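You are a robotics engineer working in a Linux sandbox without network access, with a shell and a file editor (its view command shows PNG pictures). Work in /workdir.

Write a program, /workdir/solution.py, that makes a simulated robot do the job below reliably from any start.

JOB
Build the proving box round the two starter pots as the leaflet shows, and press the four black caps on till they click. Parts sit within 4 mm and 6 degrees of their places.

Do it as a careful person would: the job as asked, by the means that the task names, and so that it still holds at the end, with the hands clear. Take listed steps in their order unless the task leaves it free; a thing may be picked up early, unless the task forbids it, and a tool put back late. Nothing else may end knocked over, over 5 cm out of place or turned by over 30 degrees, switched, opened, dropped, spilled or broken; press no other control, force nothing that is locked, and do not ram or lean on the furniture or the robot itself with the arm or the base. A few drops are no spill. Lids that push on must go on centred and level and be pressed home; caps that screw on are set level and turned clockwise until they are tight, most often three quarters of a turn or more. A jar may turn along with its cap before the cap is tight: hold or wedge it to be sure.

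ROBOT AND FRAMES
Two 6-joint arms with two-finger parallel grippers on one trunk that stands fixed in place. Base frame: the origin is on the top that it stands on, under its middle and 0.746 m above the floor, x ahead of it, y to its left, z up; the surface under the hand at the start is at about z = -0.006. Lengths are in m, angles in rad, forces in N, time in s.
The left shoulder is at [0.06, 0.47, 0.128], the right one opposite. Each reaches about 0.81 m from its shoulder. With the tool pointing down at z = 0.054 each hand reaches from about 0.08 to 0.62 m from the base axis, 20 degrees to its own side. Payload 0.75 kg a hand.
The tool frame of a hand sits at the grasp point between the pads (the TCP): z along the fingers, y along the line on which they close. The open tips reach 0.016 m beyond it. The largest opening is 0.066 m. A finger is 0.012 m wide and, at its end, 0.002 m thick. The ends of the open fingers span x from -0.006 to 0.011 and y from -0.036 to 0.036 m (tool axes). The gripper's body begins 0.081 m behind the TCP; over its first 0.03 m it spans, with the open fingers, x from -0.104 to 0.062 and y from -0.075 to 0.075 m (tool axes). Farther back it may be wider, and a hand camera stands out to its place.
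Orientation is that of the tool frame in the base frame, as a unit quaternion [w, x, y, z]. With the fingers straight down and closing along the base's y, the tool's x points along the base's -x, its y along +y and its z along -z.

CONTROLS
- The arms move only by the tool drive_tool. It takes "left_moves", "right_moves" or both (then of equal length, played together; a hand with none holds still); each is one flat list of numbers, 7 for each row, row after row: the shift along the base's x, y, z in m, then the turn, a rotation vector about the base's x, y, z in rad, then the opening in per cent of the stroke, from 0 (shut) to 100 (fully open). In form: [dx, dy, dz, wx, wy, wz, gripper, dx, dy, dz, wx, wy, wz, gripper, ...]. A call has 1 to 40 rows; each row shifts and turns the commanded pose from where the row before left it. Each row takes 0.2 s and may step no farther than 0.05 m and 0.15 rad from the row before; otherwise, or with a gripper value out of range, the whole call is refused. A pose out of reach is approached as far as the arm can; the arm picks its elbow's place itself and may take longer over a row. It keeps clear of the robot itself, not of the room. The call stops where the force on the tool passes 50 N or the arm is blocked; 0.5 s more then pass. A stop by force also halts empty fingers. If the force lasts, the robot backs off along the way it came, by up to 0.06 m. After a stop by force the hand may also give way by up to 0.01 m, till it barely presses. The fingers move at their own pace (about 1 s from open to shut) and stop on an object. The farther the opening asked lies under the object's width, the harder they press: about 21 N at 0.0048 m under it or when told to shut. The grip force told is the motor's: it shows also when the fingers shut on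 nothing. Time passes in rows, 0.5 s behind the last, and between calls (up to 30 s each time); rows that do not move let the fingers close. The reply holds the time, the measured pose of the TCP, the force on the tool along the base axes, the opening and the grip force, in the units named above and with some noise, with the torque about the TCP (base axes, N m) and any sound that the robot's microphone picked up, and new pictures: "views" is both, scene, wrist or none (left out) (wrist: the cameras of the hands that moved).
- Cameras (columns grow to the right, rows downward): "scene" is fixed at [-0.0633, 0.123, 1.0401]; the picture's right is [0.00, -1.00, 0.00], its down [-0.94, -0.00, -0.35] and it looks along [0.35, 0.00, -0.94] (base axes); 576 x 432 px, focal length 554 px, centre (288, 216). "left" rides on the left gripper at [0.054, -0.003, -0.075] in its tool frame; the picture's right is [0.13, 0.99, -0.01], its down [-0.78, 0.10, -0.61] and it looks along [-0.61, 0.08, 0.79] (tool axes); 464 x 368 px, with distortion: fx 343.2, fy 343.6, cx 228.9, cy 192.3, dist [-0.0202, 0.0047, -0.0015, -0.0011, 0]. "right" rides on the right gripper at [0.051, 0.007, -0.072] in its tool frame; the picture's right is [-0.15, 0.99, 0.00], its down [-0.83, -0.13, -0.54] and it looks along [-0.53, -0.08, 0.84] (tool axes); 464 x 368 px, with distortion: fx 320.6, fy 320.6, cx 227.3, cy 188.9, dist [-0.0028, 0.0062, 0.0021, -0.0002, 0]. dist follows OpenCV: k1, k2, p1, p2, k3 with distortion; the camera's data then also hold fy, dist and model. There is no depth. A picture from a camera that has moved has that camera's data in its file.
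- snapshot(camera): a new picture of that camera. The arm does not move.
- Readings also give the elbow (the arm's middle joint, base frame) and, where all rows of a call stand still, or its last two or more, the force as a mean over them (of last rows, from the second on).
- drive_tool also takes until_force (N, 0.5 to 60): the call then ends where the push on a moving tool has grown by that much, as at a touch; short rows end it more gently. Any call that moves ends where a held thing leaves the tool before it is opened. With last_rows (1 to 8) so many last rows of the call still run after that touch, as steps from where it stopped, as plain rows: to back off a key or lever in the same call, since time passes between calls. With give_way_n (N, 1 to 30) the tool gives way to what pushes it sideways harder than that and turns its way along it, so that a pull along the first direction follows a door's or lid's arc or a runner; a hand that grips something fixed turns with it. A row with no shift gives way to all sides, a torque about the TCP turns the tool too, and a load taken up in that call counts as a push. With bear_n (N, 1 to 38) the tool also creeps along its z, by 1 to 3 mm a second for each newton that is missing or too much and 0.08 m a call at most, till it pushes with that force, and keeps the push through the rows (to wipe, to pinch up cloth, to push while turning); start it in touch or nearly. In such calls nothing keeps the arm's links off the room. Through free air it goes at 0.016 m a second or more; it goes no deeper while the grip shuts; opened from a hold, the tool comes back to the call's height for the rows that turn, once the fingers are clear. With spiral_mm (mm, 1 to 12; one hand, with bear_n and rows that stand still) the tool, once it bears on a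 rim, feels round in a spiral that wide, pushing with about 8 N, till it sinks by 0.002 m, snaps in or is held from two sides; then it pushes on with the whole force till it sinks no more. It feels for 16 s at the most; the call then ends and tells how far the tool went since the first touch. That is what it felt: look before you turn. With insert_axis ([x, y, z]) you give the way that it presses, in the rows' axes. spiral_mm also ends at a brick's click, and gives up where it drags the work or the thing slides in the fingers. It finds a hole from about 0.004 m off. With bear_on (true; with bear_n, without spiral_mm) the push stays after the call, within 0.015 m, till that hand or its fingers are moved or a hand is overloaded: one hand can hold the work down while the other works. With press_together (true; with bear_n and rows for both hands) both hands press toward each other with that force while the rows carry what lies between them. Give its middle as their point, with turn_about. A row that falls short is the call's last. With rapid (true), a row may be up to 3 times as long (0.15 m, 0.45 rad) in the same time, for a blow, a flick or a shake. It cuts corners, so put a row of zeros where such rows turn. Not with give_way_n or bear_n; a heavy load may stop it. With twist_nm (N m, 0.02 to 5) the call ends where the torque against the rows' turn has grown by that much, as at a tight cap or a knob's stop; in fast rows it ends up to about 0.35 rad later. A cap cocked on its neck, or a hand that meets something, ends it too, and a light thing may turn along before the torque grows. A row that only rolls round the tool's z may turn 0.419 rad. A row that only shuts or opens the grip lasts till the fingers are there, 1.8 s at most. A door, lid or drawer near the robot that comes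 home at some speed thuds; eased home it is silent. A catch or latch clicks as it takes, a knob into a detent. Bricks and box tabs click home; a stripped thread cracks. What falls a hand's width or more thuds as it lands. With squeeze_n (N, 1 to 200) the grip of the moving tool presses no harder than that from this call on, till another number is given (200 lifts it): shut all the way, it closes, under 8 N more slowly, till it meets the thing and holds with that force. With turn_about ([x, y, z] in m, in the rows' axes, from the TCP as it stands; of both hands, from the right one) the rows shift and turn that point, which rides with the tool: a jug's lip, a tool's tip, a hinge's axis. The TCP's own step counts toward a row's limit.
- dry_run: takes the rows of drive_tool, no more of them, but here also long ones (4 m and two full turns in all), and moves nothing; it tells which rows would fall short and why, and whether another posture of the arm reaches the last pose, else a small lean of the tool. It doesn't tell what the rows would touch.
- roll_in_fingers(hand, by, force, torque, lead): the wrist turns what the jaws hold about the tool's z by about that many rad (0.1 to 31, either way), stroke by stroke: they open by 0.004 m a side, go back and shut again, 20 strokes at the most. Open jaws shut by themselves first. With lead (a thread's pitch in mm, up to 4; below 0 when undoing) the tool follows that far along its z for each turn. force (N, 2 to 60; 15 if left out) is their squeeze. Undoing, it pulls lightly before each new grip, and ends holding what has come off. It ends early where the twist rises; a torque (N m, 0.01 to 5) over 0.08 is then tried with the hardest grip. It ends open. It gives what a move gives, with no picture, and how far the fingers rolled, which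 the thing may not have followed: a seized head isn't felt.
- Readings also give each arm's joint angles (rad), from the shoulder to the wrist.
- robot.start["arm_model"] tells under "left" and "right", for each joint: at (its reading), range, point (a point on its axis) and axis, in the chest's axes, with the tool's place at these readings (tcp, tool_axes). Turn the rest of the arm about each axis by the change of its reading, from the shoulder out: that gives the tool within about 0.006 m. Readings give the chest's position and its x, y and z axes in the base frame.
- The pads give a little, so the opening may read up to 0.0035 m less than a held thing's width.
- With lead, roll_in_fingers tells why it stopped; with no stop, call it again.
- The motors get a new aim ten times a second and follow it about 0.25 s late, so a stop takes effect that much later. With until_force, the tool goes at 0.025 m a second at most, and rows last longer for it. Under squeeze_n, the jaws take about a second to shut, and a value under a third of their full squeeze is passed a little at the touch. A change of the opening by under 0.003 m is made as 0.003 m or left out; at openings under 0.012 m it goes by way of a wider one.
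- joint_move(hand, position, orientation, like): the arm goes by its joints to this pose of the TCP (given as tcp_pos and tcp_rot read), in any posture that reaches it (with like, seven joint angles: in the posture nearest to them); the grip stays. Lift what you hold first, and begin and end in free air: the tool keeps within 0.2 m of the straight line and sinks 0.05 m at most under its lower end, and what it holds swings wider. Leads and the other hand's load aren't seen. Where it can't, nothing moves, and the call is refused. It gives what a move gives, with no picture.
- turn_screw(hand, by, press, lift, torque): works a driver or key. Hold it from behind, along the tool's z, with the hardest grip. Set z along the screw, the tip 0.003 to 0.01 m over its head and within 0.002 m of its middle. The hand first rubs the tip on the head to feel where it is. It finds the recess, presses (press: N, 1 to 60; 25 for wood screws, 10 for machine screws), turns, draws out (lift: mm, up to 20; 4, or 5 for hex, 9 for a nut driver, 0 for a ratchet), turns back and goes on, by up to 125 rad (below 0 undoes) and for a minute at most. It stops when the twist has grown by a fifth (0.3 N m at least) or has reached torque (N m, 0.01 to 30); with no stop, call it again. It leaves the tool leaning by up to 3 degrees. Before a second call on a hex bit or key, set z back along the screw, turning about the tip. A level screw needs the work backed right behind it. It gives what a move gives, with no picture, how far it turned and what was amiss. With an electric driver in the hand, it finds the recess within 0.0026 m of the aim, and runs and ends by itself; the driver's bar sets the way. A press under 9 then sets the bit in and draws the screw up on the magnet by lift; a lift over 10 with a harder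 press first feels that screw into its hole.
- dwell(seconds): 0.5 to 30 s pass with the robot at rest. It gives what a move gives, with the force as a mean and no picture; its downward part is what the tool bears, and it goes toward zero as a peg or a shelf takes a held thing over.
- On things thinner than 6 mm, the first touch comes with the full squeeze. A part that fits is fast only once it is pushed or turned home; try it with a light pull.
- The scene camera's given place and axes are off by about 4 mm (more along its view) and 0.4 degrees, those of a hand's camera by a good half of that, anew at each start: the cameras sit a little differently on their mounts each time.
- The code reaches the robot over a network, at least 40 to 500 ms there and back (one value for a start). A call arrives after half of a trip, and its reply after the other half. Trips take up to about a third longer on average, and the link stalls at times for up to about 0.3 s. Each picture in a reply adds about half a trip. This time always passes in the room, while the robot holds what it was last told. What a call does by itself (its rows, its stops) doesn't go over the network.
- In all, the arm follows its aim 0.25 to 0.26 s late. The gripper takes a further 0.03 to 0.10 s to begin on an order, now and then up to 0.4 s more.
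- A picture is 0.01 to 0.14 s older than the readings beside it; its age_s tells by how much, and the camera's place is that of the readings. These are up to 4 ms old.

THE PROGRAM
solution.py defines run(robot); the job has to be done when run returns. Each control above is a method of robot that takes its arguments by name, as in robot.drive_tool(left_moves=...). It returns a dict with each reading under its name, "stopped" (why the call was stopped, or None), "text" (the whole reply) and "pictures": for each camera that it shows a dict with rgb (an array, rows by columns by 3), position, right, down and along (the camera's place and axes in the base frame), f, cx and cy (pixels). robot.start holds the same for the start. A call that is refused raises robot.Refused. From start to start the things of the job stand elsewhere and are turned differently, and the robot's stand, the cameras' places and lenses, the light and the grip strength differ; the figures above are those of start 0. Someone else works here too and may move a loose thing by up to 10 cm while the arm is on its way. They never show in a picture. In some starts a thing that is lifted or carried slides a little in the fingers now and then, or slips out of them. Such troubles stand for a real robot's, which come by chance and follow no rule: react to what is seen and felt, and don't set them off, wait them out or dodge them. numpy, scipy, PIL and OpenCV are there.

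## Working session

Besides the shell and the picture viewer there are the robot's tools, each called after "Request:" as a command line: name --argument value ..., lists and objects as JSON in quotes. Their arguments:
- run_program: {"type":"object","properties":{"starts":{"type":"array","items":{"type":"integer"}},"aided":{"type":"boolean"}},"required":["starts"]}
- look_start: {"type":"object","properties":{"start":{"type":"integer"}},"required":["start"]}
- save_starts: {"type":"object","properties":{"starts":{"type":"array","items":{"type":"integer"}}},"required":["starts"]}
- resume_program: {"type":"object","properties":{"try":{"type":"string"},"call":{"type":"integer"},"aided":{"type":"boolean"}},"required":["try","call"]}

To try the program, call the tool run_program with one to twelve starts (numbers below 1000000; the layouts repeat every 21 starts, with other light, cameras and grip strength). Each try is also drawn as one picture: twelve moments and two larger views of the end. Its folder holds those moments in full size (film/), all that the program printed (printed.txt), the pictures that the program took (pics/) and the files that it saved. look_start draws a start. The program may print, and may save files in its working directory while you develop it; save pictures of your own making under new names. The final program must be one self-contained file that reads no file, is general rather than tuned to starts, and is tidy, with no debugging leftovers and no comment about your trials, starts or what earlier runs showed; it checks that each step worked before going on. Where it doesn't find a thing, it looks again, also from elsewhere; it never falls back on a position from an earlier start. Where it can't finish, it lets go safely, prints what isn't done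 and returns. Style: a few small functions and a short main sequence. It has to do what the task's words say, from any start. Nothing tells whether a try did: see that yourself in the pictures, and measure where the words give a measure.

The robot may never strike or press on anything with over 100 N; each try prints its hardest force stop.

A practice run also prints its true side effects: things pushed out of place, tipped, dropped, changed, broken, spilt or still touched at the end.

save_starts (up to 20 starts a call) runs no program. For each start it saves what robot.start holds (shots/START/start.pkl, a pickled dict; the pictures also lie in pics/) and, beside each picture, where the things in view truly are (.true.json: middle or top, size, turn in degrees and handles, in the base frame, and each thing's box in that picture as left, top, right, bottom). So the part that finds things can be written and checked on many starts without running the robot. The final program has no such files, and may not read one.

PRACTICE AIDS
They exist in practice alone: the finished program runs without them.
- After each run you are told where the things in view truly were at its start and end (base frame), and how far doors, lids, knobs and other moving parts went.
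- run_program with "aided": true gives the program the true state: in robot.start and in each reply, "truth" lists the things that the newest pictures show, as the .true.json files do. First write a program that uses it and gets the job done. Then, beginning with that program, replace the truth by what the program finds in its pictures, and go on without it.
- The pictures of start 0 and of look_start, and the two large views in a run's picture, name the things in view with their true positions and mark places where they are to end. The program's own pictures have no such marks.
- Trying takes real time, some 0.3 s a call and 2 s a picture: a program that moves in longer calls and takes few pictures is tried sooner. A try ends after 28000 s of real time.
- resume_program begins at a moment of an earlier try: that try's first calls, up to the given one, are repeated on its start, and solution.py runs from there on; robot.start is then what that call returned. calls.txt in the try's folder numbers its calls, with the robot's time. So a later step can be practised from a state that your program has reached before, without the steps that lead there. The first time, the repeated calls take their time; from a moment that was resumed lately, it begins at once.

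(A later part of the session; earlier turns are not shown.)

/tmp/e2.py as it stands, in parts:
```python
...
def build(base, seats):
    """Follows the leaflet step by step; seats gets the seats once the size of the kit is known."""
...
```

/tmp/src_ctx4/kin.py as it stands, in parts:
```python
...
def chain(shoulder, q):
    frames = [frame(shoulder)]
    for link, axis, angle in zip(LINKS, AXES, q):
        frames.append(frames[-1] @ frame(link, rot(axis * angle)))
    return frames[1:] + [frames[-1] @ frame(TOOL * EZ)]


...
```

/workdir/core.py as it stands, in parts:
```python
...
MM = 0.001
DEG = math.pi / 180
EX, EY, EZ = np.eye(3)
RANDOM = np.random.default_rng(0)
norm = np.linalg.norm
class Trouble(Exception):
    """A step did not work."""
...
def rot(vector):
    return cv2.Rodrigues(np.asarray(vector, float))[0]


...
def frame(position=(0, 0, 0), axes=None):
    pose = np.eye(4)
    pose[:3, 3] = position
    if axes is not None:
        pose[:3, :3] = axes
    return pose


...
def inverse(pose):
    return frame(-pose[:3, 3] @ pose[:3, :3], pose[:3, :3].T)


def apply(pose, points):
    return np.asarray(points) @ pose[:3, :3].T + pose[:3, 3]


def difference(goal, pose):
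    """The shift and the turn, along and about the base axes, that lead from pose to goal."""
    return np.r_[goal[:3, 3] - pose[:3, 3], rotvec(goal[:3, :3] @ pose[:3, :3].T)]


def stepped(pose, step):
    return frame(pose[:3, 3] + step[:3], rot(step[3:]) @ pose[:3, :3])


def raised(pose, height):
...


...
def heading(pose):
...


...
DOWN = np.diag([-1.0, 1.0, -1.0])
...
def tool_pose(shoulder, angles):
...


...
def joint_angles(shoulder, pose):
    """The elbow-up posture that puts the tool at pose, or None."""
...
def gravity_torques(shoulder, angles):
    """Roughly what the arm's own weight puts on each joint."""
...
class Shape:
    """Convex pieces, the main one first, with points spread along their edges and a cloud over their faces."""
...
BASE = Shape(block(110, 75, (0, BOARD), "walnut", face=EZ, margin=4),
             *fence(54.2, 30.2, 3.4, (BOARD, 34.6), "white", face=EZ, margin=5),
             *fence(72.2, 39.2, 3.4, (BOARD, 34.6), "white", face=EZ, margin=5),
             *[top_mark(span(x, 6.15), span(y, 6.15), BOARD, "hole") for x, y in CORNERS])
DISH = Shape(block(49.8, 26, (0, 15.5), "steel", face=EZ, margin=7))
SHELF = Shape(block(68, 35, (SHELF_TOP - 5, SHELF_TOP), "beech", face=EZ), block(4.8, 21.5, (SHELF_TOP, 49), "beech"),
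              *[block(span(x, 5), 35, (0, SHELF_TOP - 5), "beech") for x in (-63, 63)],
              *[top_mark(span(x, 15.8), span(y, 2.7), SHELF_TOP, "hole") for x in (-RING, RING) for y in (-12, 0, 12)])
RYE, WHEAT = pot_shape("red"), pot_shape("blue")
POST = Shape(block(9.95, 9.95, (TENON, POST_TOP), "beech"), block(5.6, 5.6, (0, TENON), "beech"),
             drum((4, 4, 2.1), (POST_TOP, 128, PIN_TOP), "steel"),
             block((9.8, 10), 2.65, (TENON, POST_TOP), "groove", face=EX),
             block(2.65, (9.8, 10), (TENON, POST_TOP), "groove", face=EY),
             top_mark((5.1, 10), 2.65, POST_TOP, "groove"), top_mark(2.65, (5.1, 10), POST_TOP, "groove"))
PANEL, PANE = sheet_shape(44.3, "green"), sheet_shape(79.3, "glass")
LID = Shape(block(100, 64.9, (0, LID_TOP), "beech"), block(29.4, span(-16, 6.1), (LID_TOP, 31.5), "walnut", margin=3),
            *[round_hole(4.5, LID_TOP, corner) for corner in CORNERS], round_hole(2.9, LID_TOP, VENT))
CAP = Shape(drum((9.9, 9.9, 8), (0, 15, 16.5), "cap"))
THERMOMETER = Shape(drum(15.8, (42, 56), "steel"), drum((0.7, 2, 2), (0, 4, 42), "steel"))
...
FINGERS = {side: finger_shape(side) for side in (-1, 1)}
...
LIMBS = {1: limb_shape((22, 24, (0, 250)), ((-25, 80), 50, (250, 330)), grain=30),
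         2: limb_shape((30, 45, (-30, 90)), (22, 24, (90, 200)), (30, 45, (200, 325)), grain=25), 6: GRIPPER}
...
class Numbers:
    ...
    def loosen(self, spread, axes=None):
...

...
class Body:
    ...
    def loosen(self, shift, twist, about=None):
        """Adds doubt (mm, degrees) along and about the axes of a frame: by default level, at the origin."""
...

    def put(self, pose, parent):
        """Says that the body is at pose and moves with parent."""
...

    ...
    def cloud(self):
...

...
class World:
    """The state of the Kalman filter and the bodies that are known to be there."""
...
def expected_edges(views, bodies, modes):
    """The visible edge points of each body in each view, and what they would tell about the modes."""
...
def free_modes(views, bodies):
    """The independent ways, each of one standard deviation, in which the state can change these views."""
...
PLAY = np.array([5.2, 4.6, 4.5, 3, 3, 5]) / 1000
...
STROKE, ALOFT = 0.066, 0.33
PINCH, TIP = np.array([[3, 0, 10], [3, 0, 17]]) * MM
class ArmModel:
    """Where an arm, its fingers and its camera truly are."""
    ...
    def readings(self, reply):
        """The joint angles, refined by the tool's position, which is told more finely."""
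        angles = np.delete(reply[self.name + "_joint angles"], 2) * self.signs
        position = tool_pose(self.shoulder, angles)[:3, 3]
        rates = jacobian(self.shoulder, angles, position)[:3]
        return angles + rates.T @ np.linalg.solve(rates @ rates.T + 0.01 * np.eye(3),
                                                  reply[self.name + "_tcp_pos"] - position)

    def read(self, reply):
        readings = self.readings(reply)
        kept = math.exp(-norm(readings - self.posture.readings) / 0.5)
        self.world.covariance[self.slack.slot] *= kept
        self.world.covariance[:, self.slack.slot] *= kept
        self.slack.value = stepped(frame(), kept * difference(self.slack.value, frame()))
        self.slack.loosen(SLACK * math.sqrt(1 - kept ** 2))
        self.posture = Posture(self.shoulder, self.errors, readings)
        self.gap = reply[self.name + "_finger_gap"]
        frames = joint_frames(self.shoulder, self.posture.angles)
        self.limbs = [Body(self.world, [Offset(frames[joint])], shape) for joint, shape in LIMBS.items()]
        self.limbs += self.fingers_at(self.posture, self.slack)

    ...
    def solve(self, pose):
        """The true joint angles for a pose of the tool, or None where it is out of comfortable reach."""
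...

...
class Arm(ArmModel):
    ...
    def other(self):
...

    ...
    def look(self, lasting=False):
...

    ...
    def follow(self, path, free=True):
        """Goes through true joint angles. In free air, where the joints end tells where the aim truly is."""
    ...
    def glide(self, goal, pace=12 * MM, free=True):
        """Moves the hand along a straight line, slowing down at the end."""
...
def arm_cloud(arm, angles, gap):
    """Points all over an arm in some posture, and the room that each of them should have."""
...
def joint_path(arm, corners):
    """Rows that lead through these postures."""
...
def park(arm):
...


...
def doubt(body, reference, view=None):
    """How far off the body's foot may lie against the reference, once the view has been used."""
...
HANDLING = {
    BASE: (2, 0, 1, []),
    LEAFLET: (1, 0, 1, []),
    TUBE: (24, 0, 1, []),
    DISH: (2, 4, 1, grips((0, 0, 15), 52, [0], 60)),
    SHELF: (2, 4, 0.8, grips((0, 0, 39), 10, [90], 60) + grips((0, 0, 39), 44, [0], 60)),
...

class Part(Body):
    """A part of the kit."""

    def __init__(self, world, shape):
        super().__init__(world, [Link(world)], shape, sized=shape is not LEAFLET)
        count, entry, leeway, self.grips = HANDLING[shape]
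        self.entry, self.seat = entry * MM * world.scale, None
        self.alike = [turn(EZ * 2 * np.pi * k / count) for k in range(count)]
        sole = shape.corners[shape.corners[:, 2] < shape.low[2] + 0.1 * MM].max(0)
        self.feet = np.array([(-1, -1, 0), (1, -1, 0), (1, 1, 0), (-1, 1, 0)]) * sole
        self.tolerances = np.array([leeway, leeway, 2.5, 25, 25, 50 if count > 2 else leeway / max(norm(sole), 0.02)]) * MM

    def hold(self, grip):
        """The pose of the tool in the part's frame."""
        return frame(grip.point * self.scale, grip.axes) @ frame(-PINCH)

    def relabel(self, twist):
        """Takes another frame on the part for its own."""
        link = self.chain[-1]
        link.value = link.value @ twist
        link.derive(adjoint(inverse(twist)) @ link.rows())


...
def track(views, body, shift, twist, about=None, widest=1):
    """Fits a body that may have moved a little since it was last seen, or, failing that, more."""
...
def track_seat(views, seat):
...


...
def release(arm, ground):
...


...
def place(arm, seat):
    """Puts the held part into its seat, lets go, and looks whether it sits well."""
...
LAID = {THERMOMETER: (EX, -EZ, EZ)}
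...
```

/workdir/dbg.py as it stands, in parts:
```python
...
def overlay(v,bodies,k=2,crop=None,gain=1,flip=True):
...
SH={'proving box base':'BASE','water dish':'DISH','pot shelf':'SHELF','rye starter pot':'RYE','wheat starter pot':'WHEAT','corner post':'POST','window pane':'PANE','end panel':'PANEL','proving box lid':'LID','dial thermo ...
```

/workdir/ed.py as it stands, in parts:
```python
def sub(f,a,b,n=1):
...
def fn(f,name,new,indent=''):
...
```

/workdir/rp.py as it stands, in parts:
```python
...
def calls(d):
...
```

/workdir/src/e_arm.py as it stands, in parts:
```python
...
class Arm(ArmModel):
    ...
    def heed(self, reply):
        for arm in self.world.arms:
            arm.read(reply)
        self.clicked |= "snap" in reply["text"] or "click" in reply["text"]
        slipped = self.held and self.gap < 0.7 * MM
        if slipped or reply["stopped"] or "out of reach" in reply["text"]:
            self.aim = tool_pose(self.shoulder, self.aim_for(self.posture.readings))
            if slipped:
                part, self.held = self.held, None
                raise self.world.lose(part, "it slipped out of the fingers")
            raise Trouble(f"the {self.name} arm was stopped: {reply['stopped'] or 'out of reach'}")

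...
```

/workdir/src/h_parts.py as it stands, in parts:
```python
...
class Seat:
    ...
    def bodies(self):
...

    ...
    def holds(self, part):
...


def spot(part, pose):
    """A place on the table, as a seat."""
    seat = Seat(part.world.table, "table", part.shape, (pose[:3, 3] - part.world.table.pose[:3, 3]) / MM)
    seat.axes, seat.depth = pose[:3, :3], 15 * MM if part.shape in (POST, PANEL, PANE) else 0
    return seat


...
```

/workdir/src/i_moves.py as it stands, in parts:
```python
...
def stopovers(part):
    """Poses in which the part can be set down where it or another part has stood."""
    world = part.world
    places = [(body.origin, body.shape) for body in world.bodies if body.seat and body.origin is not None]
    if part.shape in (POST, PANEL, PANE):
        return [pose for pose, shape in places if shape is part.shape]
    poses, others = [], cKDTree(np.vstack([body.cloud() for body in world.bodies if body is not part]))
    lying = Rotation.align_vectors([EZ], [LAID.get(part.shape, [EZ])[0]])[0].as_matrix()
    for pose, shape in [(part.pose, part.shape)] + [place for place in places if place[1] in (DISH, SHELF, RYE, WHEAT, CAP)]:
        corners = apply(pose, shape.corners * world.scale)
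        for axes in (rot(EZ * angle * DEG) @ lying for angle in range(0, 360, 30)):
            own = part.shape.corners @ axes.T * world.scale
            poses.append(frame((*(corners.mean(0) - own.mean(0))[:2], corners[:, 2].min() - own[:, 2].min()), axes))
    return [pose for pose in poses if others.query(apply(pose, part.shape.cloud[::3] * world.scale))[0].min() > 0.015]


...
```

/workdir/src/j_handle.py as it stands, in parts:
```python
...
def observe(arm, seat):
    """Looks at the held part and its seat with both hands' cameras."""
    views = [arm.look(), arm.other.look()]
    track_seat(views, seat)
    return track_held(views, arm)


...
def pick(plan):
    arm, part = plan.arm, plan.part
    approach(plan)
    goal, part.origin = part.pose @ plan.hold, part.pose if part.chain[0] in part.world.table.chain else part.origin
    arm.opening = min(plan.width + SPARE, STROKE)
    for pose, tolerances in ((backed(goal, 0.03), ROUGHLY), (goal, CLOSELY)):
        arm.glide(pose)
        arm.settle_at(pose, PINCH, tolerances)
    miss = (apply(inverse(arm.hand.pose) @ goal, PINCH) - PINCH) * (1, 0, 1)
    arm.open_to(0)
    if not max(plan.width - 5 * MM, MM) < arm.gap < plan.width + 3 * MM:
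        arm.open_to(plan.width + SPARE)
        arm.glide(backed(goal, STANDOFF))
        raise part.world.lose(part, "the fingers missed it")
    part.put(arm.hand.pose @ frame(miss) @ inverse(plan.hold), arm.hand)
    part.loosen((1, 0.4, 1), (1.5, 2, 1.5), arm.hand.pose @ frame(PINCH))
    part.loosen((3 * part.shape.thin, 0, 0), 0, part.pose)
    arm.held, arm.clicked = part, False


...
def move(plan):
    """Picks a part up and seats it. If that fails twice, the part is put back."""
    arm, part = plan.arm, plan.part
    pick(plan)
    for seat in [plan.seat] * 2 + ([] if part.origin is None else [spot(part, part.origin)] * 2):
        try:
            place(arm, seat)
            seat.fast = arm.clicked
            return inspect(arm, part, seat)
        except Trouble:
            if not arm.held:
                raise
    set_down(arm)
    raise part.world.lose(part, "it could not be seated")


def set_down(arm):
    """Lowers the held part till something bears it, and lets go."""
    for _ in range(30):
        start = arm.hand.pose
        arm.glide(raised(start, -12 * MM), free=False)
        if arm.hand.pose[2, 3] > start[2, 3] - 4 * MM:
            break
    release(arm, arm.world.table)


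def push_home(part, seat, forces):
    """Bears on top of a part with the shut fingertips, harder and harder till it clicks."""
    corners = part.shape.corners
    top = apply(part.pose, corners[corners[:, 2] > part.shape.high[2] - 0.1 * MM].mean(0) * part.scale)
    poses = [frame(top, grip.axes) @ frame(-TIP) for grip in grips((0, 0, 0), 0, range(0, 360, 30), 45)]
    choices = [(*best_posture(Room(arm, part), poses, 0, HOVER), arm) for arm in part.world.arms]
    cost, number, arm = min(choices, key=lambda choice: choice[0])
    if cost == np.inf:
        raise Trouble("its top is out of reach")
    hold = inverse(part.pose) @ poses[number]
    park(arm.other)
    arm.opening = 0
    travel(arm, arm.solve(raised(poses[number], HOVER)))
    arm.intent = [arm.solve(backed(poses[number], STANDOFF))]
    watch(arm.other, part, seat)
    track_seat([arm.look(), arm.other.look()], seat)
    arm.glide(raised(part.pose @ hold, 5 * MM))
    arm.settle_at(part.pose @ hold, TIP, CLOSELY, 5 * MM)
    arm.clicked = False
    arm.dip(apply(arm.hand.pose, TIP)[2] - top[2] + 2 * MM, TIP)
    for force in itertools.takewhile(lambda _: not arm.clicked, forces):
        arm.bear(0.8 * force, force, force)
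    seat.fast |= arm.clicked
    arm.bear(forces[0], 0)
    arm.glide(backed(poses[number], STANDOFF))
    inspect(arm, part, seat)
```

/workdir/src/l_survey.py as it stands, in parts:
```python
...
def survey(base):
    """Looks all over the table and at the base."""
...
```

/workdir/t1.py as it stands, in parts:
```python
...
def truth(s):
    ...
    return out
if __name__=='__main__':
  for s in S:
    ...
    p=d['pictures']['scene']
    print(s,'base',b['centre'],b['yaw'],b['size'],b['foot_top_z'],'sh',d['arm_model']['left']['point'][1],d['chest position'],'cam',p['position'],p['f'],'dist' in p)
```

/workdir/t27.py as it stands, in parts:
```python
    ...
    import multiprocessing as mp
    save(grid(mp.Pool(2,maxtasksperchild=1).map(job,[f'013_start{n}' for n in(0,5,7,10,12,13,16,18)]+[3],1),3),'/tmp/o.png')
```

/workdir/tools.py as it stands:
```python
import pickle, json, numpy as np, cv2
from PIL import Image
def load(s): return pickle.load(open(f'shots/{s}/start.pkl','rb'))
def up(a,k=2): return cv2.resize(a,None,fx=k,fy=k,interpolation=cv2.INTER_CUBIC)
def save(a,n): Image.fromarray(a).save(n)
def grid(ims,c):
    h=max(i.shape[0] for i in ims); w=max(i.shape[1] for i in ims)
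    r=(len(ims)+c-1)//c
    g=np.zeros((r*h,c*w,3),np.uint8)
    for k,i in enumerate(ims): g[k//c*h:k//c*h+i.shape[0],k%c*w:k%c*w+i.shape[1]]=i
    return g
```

```bash
cd /workdir && df -h . | tail -1; du -sh runs; ls runs/011_start7/pics | head -8; ls runs/011_start7/pics | wc -l; du -sh runs/011_start7/*; head -c 600 runs/011_start7/calls.txt; python3 - <<'EOF'
import pickle,glob
for d in glob.glob('runs/011*'):
    f=open(d+'/calls.pkl','rb')
    try:
        while 1:
            n,k,r=pickle.load(f)
            if 'heard' in r['text']: print(d,[(k,v) for k,v in r.items() if 'ear' in k or 'ound' in k])
            if r['pictures']: last=r
    except EOFError: pass
print([l[:200] for l in last['text'].split('\n') if not l.startswith(('left_','right_','truth'))][:8]); print({k:list(v) for k,v in last['pictures'].items()})
EOF
```

```text
/dev/vda        252G  2.7G   79G   4% /
1.2G	runs
000_left.json
000_left.png
000_right.json
000_right.png
000_scene.json
000_scene.png
008_left.json
008_left.png
24
1.9M	runs/011_start7/calls.pkl
4.0K	runs/011_start7/calls.txt
4.0K	runs/011_start7/dev.txt
2.8M	runs/011_start7/film
1.3M	runs/011_start7/film.png
12M	runs/011_start7/fits
3.0M	runs/011_start7/pics
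4.0K	runs/011_start7/printed.txt
72K	runs/011_start7/solution.py
1 2.0 s drive_tool
2 3.7 s drive_tool
3 6.1 s drive_tool
4 7.9 s drive_tool
5 13.9 s drive_tool
6 14.8 s drive_tool
7 17.6 s drive_tool
8 18.4 s drive_tool
9 21.9 s drive_tool
10 22.8 s drive_tool
11 26.7 s drive_tool
12 27.5 s drive_tool
13 34.2 s drive_tool
14 42.9 s drive_tool
15 45.5 s drive_tool
16 46.3 s drive_tool
17 50.3 s drive_tool
18 51.1 s drive_tool
19 55.8 s drive_tool
20 56.6 s drive_tool
21 61.4 s drive_tool
22 62.1 s drive_tool
23 69.7 s drive_tool
24 77.8 s drive_tool
25 78.6 s drive_tool
runs/011_start0 [('heard', 'snap')]
['time: 0.0', 'chest position: [0.0001, 0.0001, 0.1281]', 'chest axes: [[1.0, -0.0002, 0.0], [0.0002, 1.0, 0.0], [0.0, 0.0, 1.0]]']
{'scene': ['position', 'right', 'down', 'along', 'f', 'cx', 'cy', 'age_s', 'rgb'], 'right': ['position', 'right', 'down', 'along', 'f', 'cx', 'cy', 'fy', 'dist', 'model', 'age_s', 'rgb'], 'left': ['position', 'right', 'down', 'along', 'f', 'cx', 'cy', 'fy', 'dist', 'model', 'age_s', 'rgb']}
```

```bash
cd /workdir && cat > /tmp/e3.py <<'EOF'
import sys; sys.path.insert(0,'/workdir')
from ed import *
sub('e_arm','''self.clicked |= "snap" in reply["text"] or "click" in reply["text"]''','''self.clicked |= any(sound in str(reply.get("heard")) for sound in ("snap", "click"))''')
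sub('j_handle','''    goal, part.origin = part.pose @ plan.hold, part.pose if part.chain[0] in part.world.table.chain else part.origin
''','''    goal, part.origin = part.pose @ plan.hold, part.pose
''')
sub('j_handle','''[plan.seat] * 2 + ([] if part.origin is None else [spot(part, part.origin)] * 2):''','''[plan.seat] * 2 + [spot(part, part.origin)] * 2:''')
sub('i_moves','''    places = [(body.origin, body.shape) for body in world.bodies if body.seat and body.origin is not None]
    if part.shape in (POST, PANEL, PANE):
        return [pose for pose, shape in places if shape is part.shape]
    poses, others = [], cKDTree(np.vstack([body.cloud() for body in world.bodies if body is not part]))
    lying = Rotation.align_vectors([EZ], [LAID.get(part.shape, [EZ])[0]])[0].as_matrix()
    for pose, shape in [(part.pose, part.shape)] + [place for place in places if place[1] in (DISH, SHELF, RYE, WHEAT, CAP)]:
        corners = apply(pose, shape.corners * world.scale)
        for axes in (rot(EZ * angle * DEG) @ lying for angle in range(0, 360, 30)):
            own = part.shape.corners @ axes.T * world.scale
            poses.append(frame((*(corners.mean(0) - own.mean(0))[:2], corners[:, 2].min() - own[:, 2].min()), axes))
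''','''    places = [(body.origin, body.shape) for body in world.bodies if body.seat and body.origin is not None]
    poses = [pose for pose, shape in places if shape is part.shape]
    lying = Rotation.align_vectors([EZ], [LAID.get(part.shape, [EZ])[0]])[0].as_matrix()
    for (pose, shape), angle in itertools.product([(part.pose, part.shape), *places], range(0, 360, 30)):
        if shape not in RACKED and part.shape not in RACKED:
            axes, there = rot(EZ * angle * DEG) @ lying, apply(pose, shape.corners * world.scale)
            own = part.shape.corners @ axes.T * world.scale
            poses.append(frame((*(there.mean(0) - own.mean(0))[:2], there[:, 2].min() - own[:, 2].min()), axes))
    others = cKDTree(np.vstack([body.cloud() for body in world.bodies if body is not part]))
''')
sub('h_parts','15 * MM if part.shape in (POST, PANEL, PANE) else 0','15 * MM if part.shape in RACKED else 0')
sub('h_parts','''}


class Part''','''}
RACKED = (POST, PANEL, PANE)


class Part''')
fn('j_handle','set_down','''
def set_down(arm):
    """Lowers the held part till something bears it, and lets go."""
    with contextlib.suppress(Trouble):
        height = np.inf
        while arm.hand.pose[2, 3] < height - 4 * MM:
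            height = arm.hand.pose[2, 3]
            arm.glide(raised(arm.hand.pose, -12 * MM), free=False)
    if arm.held:
        release(arm, arm.world.table)
''')
sub('j_handle','''    track_seat([arm.look(), arm.other.look()], seat)
    arm.glide(raised(part.pose @ hold''','''    views = [arm.look(), arm.other.look()]
    track_seat(views, seat)
    track(views, part, 0.3, 0.3)
    arm.glide(raised(part.pose @ hold''')
fn('l_survey','tour','''
def tour_stops(arm):
    for waist, near, far, way in ((-0.05, 0.17, 0.3, 1), (-0.65, 0.22, 0.38, -1), (-1.3, 0.28, 0.38, 1)):
        outward = frame(arm.shoulder * (1, 1, 0), rot(EZ * np.sign(arm.shoulder[1]) * waist))
        for reach, roll in ((far, -2.2), (far, -0.4), (near, 0.4), (far, 2.2)):
            axes = rot(EZ * (way * roll + RANDOM.uniform(-0.2, 0.2))) @ rot(EY * 0.1) @ DOWN
            if (angles := arm.solve(outward @ frame((reach, 0, ALOFT), axes))) is not None:
                yield angles


def tour(arm):
    """Views of the arm's half of the table, from high up and from several sides."""
    park(arm.other)
    park(arm)
    arm.opening, views = STROKE, []
    with contextlib.suppress(Trouble):
        for stop in tour_stops(arm):
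            arm.follow(joint_path(arm, [arm.posture.angles, stop]))
            views.append(arm.look(lasting=True))
    return views
''')
EOF
python3 /tmp/e3.py
cat > src/z_dev.py <<'EOF'


import pickle, time, sys, traceback
SHAPES = {k: v for k, v in list(globals().items()) if isinstance(v, Shape)}
SHAPES.update({'F%d' % k: v for k, v in FINGERS.items()}); SHAPES.update({'L%d' % k: v for k, v in LIMBS.items()})
NAME = {id(v): k for k, v in SHAPES.items()}
DEV = SimpleNamespace(calls=0, fits=0, log=None, time=0, dump=True, imgs=0, res=[], last={}, world=None, seats=None)
np.set_printoptions(precision=1, suppress=True, linewidth=200)
def fmt(a): return '[' + ' '.join('%.1f' % x for x in a) + ']' if isinstance(a, np.ndarray) else '%.2f' % a if isinstance(a, float) else str(a)
def log(*a):
    if DEV.log: print('[%d %.0fs cpu%.0f]' % (DEV.calls, DEV.time, time.process_time()), *map(fmt, a), file=DEV.log, flush=True)
class Spy:
    def __init__(s, robot):
        s.robot, s.start, s.Refused = robot, robot.start, robot.Refused
        DEV.log = open('dev.txt', 'w'); s.f = open('calls.pkl', 'wb'); pickle.dump(('start', {}, robot.start), s.f); os.makedirs('fits', exist_ok=True)
    def __getattr__(s, name):
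        def call(**kw):
            r = getattr(s.robot, name)(**kw); DEV.calls += 1; DEV.time = r.get('time', 0); DEV.last = r
            pickle.dump((name, kw, dict(r, pictures={})), s.f); s.f.flush()
            for l in r['text'].split('\n'):
                if l and not l.startswith(('left', 'right', 'chest', 'time', 'truth')) and (not r.get('pictures') or 'heard' in l): log('TEXT', l[:200])
            return r
        return call
class Dump(pickle.Pickler):
    def persistent_id(s, o):
        if isinstance(o, Shape): return ('shape', NAME[id(o)])
        if isinstance(o, Spy): return ('none',)
        if isinstance(o, type) and o.__name__ in globals() and o.__module__ == Shape.__module__: return ('class', o.__name__)
        if isinstance(o, list):
            for k, v in HANDLING.items():
                if o is v[3]: return ('grips', NAME[id(k)])
        if isinstance(o, np.ndarray) and o.size > 20000:
            w = DEV.world
            if o is w.covariance:
                live = [w.size] + [x for a in w.arms for x in (a.errors, a.slack, a.mount)] + [x for b in w.bodies + s.extra for x in b.chain if hasattr(x, 'slot')]
                i = np.unique(np.concatenate([np.arange(len(o))[x.slot] for x in live]))
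                return ('cov', len(o), i.tolist(), o[np.ix_(i, i)].tobytes())
            if o is w.room: return ('room',)
            if o.dtype == np.uint8 and o.ndim == 3:
                n = hash(o[::9, ::9].tobytes()); f = 'fits/i%d.png' % n
                if not os.path.exists(f): cv2.imwrite(f, o, (cv2.IMWRITE_PNG_COMPRESSION, 0))
                return ('img', n)
            return ('none',)
def dump(name, obj, extra=()):
    if DEV.log and DEV.dump: d = Dump(open('fits/%s.pkl' % name, 'wb')); d.extra = list(extra); d.dump(obj)
def wrap(owner, name, before=None, after=None):
    f = getattr(owner, name) if owner else globals()[name]
    def g(*a, **k):
        x = before(*a, **k) if before else None
        r = f(*a, **k)
        if after: after(r, x, *a, **k)
        return r
    g.raw = f; setattr(owner, name, g) if owner else globals().__setitem__(name, g)
def nm(b): return NAME[id(b.shape)]
def rel(part, seat):
    d = difference(part.pose, seat.pose); R = seat.ground.pose[:3, :3]
    return fmt(d[:3] @ R / MM) + fmt(d[3:] @ R / DEG)
def force(arm): return 'F' + fmt(np.array(DEV.last.get(arm.name + '_ft_force', [0]))) + ' g%.1f' % (arm.gap / MM)
def _t0(views, body, *a, **k):
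    DEV.fits += 1; DEV.res = []
    if not body.seat or body.shape is CAP: dump(DEV.fits, (views, body, a, k), [*views, body])
    return body.pose
def _t1(r, x, views, body, *a, **k):
    d = difference(body.pose, x)
    log('  fit#%d' % DEV.fits, nm(body) + ('*' if body.seat or body.shape is BASE else ''), ''.join(v.arm.name[0] for v in views), 'ok' if r else 'BAD', ' '.join('%d/%d/%.0f%s' % (100 * q.support, q.amount, q.surprise, '+' * int(q.good)) for q in DEV.res), d[:3] / MM, d[3:] / DEG)
wrap(None, 'fit', None, lambda r, x, *a, **k: DEV.res.append(r))
wrap(None, 'track', _t0, _t1)
_e = lambda s, goal, point, *a: (apply(s.hand.pose, point) - apply(goal, point)) / MM
wrap(Arm, 'settle_at', lambda *a: (DEV.calls, _e(*a)), lambda r, x, *a: log('  settle', x[1], '->', _e(*a), DEV.calls - x[0]))
wrap(Arm, 'bear', None, lambda r, x, s, *f: log('  bear', f[-1], apply(s.hand.pose, TIP) / MM, force(s)))
wrap(Arm, 'dip', lambda s, *a: s.held and log('  hover', rel(s.held, DEV.seat)), lambda r, x, s, *a: s.held and log('  dipped', rel(s.held, DEV.seat), force(s)))
wrap(Arm, 'glide', None, lambda r, x, s, *a, free=True: s.held and not free and log('  slid', rel(s.held, DEV.seat), force(s)))
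Trouble.__init__ = lambda s, *a: log('TROUBLE', *a, '@', '<'.join(f.name for f in traceback.extract_stack()[-2:-9:-1] if f.name != 'g'))
wrap(None, 'move', lambda p: log('PLAN', p.seat.name, p.arm.name, p.cost, 'lean %.0f' % (math.acos(-p.hold[2, 2] * .99999) / DEG), p.part.pose[:3, 3] / MM))
wrap(None, 'fill', lambda seats: dump('fill%d' % DEV.calls, (DEV.seats, seats)))
wrap(None, 'pick', None, lambda r, x, p: log('  picked gap %.1f of %.1f' % (p.arm.gap / MM, p.width / MM)))
wrap(None, 'place', lambda arm, seat: setattr(DEV, 'seat', seat))
wrap(None, 'bring_over', None, lambda r, x, arm, seat: log('  over', seat.name, 'early %.0f' % (r / MM)))
wrap(None, 'watch', None, lambda r, x, arm, part, seat: log('  watch', r, (apply(inverse(seat.ground.pose), (arm.hand.pose @ arm.mount.value)[:3, 3]) / MM).round().astype(int).tolist(), 'doubt', doubt(part, seat) / MM))
wrap(None, 'line_up', None, lambda r, x, arm, seat, n: log('  lined doubt', doubt(arm.held, seat) / MM))
wrap(None, 'enter', None, lambda r, x, arm, seat, n: log('  entered' if r else '  MISSED', rel(arm.held, seat)))
wrap(None, 'inspect', None, lambda r, x, arm, part, seat: log('FINAL', seat.name, 'ok' if seat.holds(part) else 'OFF', rel(part, seat), 'doubt', doubt(part, seat) / MM))
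wrap(None, 'push_home', lambda part, seat, f: log('PUSH', seat.name))
wrap(None, 'colour_match', None, lambda r, x, v, p: sys._getframe(2).f_code.co_name == 'still_there' and log('  colour', r))
wrap(None, 'best_way', None, lambda r, x, *a: DEV.ways.append(int(100 * r.score)))
wrap(None, 'find', lambda *a, **k: setattr(DEV, 'ways', []), lambda r, x, s, shape, n, **k: log('FOUND' if len(r) == n else 'NOTFOUND', NAME[id(shape)], k or '', sorted(DEV.ways)[::-1], *[fmt(p.middle / MM) + 't%.0f' % (math.acos(p.pose[2, 2] * .99999) / DEG) for p in r]))
wrap(None, 'map_room', None, lambda r, x, s, b: (DEV.log and np.save('fits/room.npy', np.float32(b.world.room)), log('BASE', b.pose[:3, 3] / MM, heading(b.pose) / DEG, '%.3f' % b.scale)))
wrap(None, 'leaflet', None, lambda r, x, b: vars(DEV).update(world=b.world, seats=r))
def why(room, angles, gap, ignore=None, extra=0):
    a = room.arm; p, wd = arm_cloud(a, angles, gap); T = tool_pose(a.shoulder, angles)
    p = np.vstack([p, apply(T, room.load)]); wd = np.r_[wd, np.full(len(room.load), .005)] + extra
    d = np.array([room.things.query(p)[0] - .0015, room.other.query(p)[0] - .025, .7 * (p[:, 2] - room.floor) + .002]) / wd
    k, i = np.unravel_index(d.argmin(), d.shape)
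    who = NAME.get(id(min([b for b in a.world.bodies if b not in (ignore, a.held)], key=lambda b: norm(b.cloud() - p[i], axis=1).min()).shape)) if k == 0 else ('', 'arm', 'floor')[k]
    return '%.2f %s %s' % (1 - d.min(), who, (apply(inverse(T), p[i]) / MM).round().astype(int).tolist())
_run = run
def run(robot):
    try: _run(Spy(robot)); log('END', [s.name for s in DEV.seats if not s.part or s.shape is CAP and not s.fast]); dump('end', (DEV.seats, []))
    except Exception: log(traceback.format_exc()); print(traceback.format_exc()[-600:])
EOF
cat > build.py <<'EOF'
import glob,sys,re
src=''.join(open(f).read() for f in sorted(glob.glob('/workdir/src/[a-y]_*.py')))
dev=open('/workdir/src/z_dev.py').read()
open('/workdir/core.py','w').write(src+dev)
if len(sys.argv)>1:
    extra={'final':'','dev':dev}.get(sys.argv[1]); extra=dev+open('/workdir/src/z_%s.py'%sys.argv[1]).read() if extra is None else extra
    open('/workdir/solution.py','w').write(src+extra)
    import runpy; assert 'run' in runpy.run_path('/workdir/solution.py'); print('built', sys.argv[1])
EOF
cat > lf.py <<'EOF'
from dbg import *
import core
class Load(pickle.Unpickler):
    def persistent_load(s,p):
        if p[0]=='shape': return SHAPES[p[1]]
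        if p[0]=='grips': return HANDLING[SHAPES[p[1]]][3]
        if p[0]=='class': return getattr(core,p[1])
        if p[0]=='img': return cv2.imread(f'{s.d}/fits/i{p[1]}.png')
        if p[0]=='room': return np.load(f'{s.d}/fits/room.npy')
        if p[0]=='cov':
            c=np.zeros((p[1],p[1])); c[np.ix_(p[2],p[2])]=np.frombuffer(p[3]).reshape(len(p[2]),-1); return c
def lf(d,n):
    d=d if d[0]=='/' else '/workdir/runs/'+d; l=Load(open(f'{d}/fits/{n}.pkl','rb')); l.d=d; r=l.load()
    for v in r[0]: vars(v).pop('colours',0)
    return r
def show(d,ns,k=2,h=170,raw=False,dofit=True,cols=4,out='/tmp/o.png',at=None,gain=1.2,others=False):
    ims=[]
    for n in ns:
        dd,n=n if isinstance(n,tuple) else (d,n)
        V,B,a,kw=lf(dd,n)
        if dofit: core.track(V,B,*a,**kw)
        for v in V:
            c=B.middle if at is None else apply(B.pose,np.array(at)*MM)
            im=overlay(v,[] if raw else [B]+[b for b in B.world.bodies if others and b.seat and b.shape in(POST,LID)],k,(c,h) if h else None,gain); cv2.putText(im,str(n),(3,14),0,.5,(255,255,0)); ims.append(im)
    save(grid(ims,cols),out)
EOF
cat > fake.py <<'EOF'
"""kinematic fake robot; the stock comes from the real survey logs (cached) or from truth"""
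from lf import *
import core,t1
class Fake:
    Refused=RuntimeError
    def __init__(s,n):
        s.start=load(n); s.r=dict(s.start); s.r['stopped']=None; s.q={}; s.aim={}; s.sh={}; s.sg={}; s.rows=0; s.width=0
        for a in('left','right'):
            m=ArmModel(World(),a,s.start); s.q[a]=m.posture.readings; s.sh[a]=m.shoulder; s.sg[a]=m.signs; s.aim[a]=tool_pose(m.shoulder,s.q[a]-.0026*gravity_torques(m.shoulder,s.q[a]))
    def drive_tool(s,**kw):
        for a in('left','right'):
            for row in np.reshape(kw.get(a+'_moves',[]),(-1,7)):
                assert norm(row[:3])<=.05 and norm(row[3:6])<=.15 and 0<=row[6]<=100
                s.aim[a]=stepped(s.aim[a],row[:6]); q=joint_angles(s.sh[a],s.aim[a]); assert abs(q-s.q[a]).max()<.7,(q,s.q[a]); g=gravity_torques(s.sh[a],q); q=q+.0026*g; P=PLAY+.0008*abs(g); s.q[a]=np.clip(s.q[a],q-P,q+P)
                s.r[a+'_finger_gap']=row[6]*.00066 or s.width; s.rows+=1; s.r['time']+=.2
            s.r[a+'_joint angles']=np.insert(s.q[a]*s.sg[a],2,0); s.r[a+'_tcp_pos']=tool_pose(s.sh[a],s.q[a])[:3,3]
        s.r['time']+=.7
        return dict(s.r,text='')
def ffit(views,bodies,*a,**k):
    w=bodies[0].world; modes=free_modes(views,bodies); P=np.eye(modes.shape[1]); n=0
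    for _,e in expected_edges(views,bodies,modes): P+=e.rates.T*e.precision@e.rates; n+=e.weight.sum()
    good=n>4 and (not a or a[0]<.9)
    if good: w.covariance-=modes@(np.eye(len(P))-np.linalg.inv(P))@modes.T
    r=SimpleNamespace(good=good,support=.9,amount=n,surprise=0); DEV.res.append(r); return r
def fstock(base):
    w=base.world; T=t1.truth(N); s=T[0]['size'][0]/.22; w.size.value=np.array([s]); w.covariance[0,0]=.01**2; z0=T[0]['foot_top_z'][0]
    for t in T:
        if t['name'] not in SH: continue
        sh=SHAPES[SH[t['name']]]; b=base if sh is BASE else Part(w,sh); R=rot(EZ*t['yaw']*DEG)@rot(EY*round(t['tilt']/90)*np.pi/2)
        b.put(frame(t['centre']-R@(sh.low+sh.high)/2*s+EZ*(-.005-z0),R),w.table); b.loosen((1,1,.5*(sh is not BASE)),(0,0,.5),frame(b.middle)); w.bodies.append(b)
    core.survey(base); w.room=w.room*0+1; return True
core.fit=ffit; core.take_stock=fstock; core.colour_match=lambda *a:1; core.face_grooves=lambda *a:0; core.studied=lambda v:v
def flook(base,shape,count):
    if shape is not CAP and shape is not THERMOMETER: raise Trouble('fake')
    for k in range(count): b=Part(base.world,shape); b.put(base.pose@frame((.2+.05*k,-.07,.01+.016*(shape is not CAP)),rot(EY*np.pi/2*(shape is not CAP))),base.world.table); base.world.bodies.append(b)
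core.look_again=flook
core.wrap(None,'pick',lambda p:setattr(F,'width',p.width))
if __name__=='__main__':
    for N in map(int,sys.argv[1:]):
        F=Fake(N); T=t1.truth(N); t1_=t1.truth; t1.truth=lambda n:T; os.makedirs(f'/tmp/f{N}',exist_ok=True); os.chdir(f'/tmp/f{N}'); DEV.calls=0; core.run(F); os.chdir('/workdir'); t1.truth=t1_
        L=open(f'/tmp/f{N}/dev.txt').read().split('\n'); print(N,'|'.join(l.split('PLAN')[1].split('[')[0].replace('lean ','').replace('left ','L').replace('right ','R') for l in L if 'PLAN' in l),L[-2][:95]); print('\n'.join([l[:150] for l in L if 'TROUBLE' in l][:4]))
EOF
python3 - <<'EOF'
import sys; sys.path.insert(0,'/workdir')
import t1,collections
for n in list(range(17))+[18,19]:
    c=collections.Counter(t['name'] for t in t1.truth(n)); print(n,len(t1.truth(n)),[c[k] for k in ('water dish','pot shelf','rye starter pot','wheat starter pot','corner post','end panel','window pane','proving box lid','post cap','dial thermometer')],end='; ')
EOF
(timeout 500 python3 fake.py 0 & timeout 500 python3 fake.py 3; wait)
```

```text
0 16 [1, 1, 1, 1, 4, 2, 2, 1, 1, 1]; 1 16 [1, 1, 1, 1, 4, 2, 2, 1, 1, 1]; 2 16 [1, 1, 1, 1, 4, 2, 2, 1, 1, 1]; 3 16 [1, 1, 1, 1, 4, 2, 2, 1, 1, 1]; 4 16 [1, 1, 1, 1, 4, 2, 2, 1, 2, 0]; 5 16 [1, 1, 1, 1, 4, 2, 2, 1, 1, 1]; 6 16 [1, 1, 1, 1, 4, 2, 2, 1, 1, 1]; 7 16 [1, 1, 1, 1, 4, 2, 2, 1, 1, 1]; 8 16 [1, 1, 1, 1, 4, 2, 2, 1, 1, 1]; 9 16 [1, 1, 1, 1, 4, 2, 2, 1, 1, 1]; 10 16 [1, 1, 0, 1, 4, 2, 2, 1, 2, 1]; 11 16 [1, 1, 1, 1, 4, 2, 2, 1, 1, 1]; 12 16 [1, 1, 1, 1, 4, 2, 2, 1, 1, 1]; 13 16 [1, 1, 1, 1, 4, 2, 2, 1, 1, 1]; 14 16 [1, 1, 1, 1, 4, 2, 2, 1, 1, 1]; 15 16 [1, 1, 1, 1, 4, 2, 2, 1, 1, 1]; 16 16 [1, 1, 1, 1, 4, 2, 2, 1, 1, 1]; 18 16 [1, 1, 1, 1, 4, 2, 2, 1, 1, 1]; 19 16 [1, 1, 1, 1, 4, 2, 2, 1, 1, 1]; The box is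 built and its four caps are pressed on.
3  water dish L0.03 0 | pot shelf L0.01 0 | rye pot L0.00 0 | wheat pot L0.00 0 | post 4 L0.07 8 | post 1 L0.20 15 | post 2 R0.23 23 | post 3 R0.39 30 | Lend panel L0.13 15 | Rend panel L0.74 38 | front pane L0.50 30 | back pane L1.15 45 | lid L0.03 0 | cap 2 L0.00 0 | cap 4 L0.00 0 | cap 3 L0.03 8 | cap 1 L0.13 15 | table R0.81 142 | thermometer L0.96 45  [772 1810s cpu242] END []
Traceback (most recent call last):
  File "/workdir/fake.py", line 37, in <module>
    core.wrap(None,'pick',lambda p:setattr(F,'width',p.width))
    ^^^^^^^^^
AttributeError: module 'core' has no attribute 'wrap'
```

```bash
cd /workdir && sed -i "s#^open('/workdir/core.py','w').write(src+dev)#import os; open('/tmp/core%d'%os.getpid(),'w').write(src+dev); os.replace('/tmp/core%d'%os.getpid(),'/workdir/core.py')#" build.py && python3 build.py dev
free -m | head -2
```

```text
built dev
               total        used        free      shared  buff/cache   available
Mem:            3983         378        3458          13         370        3605
```

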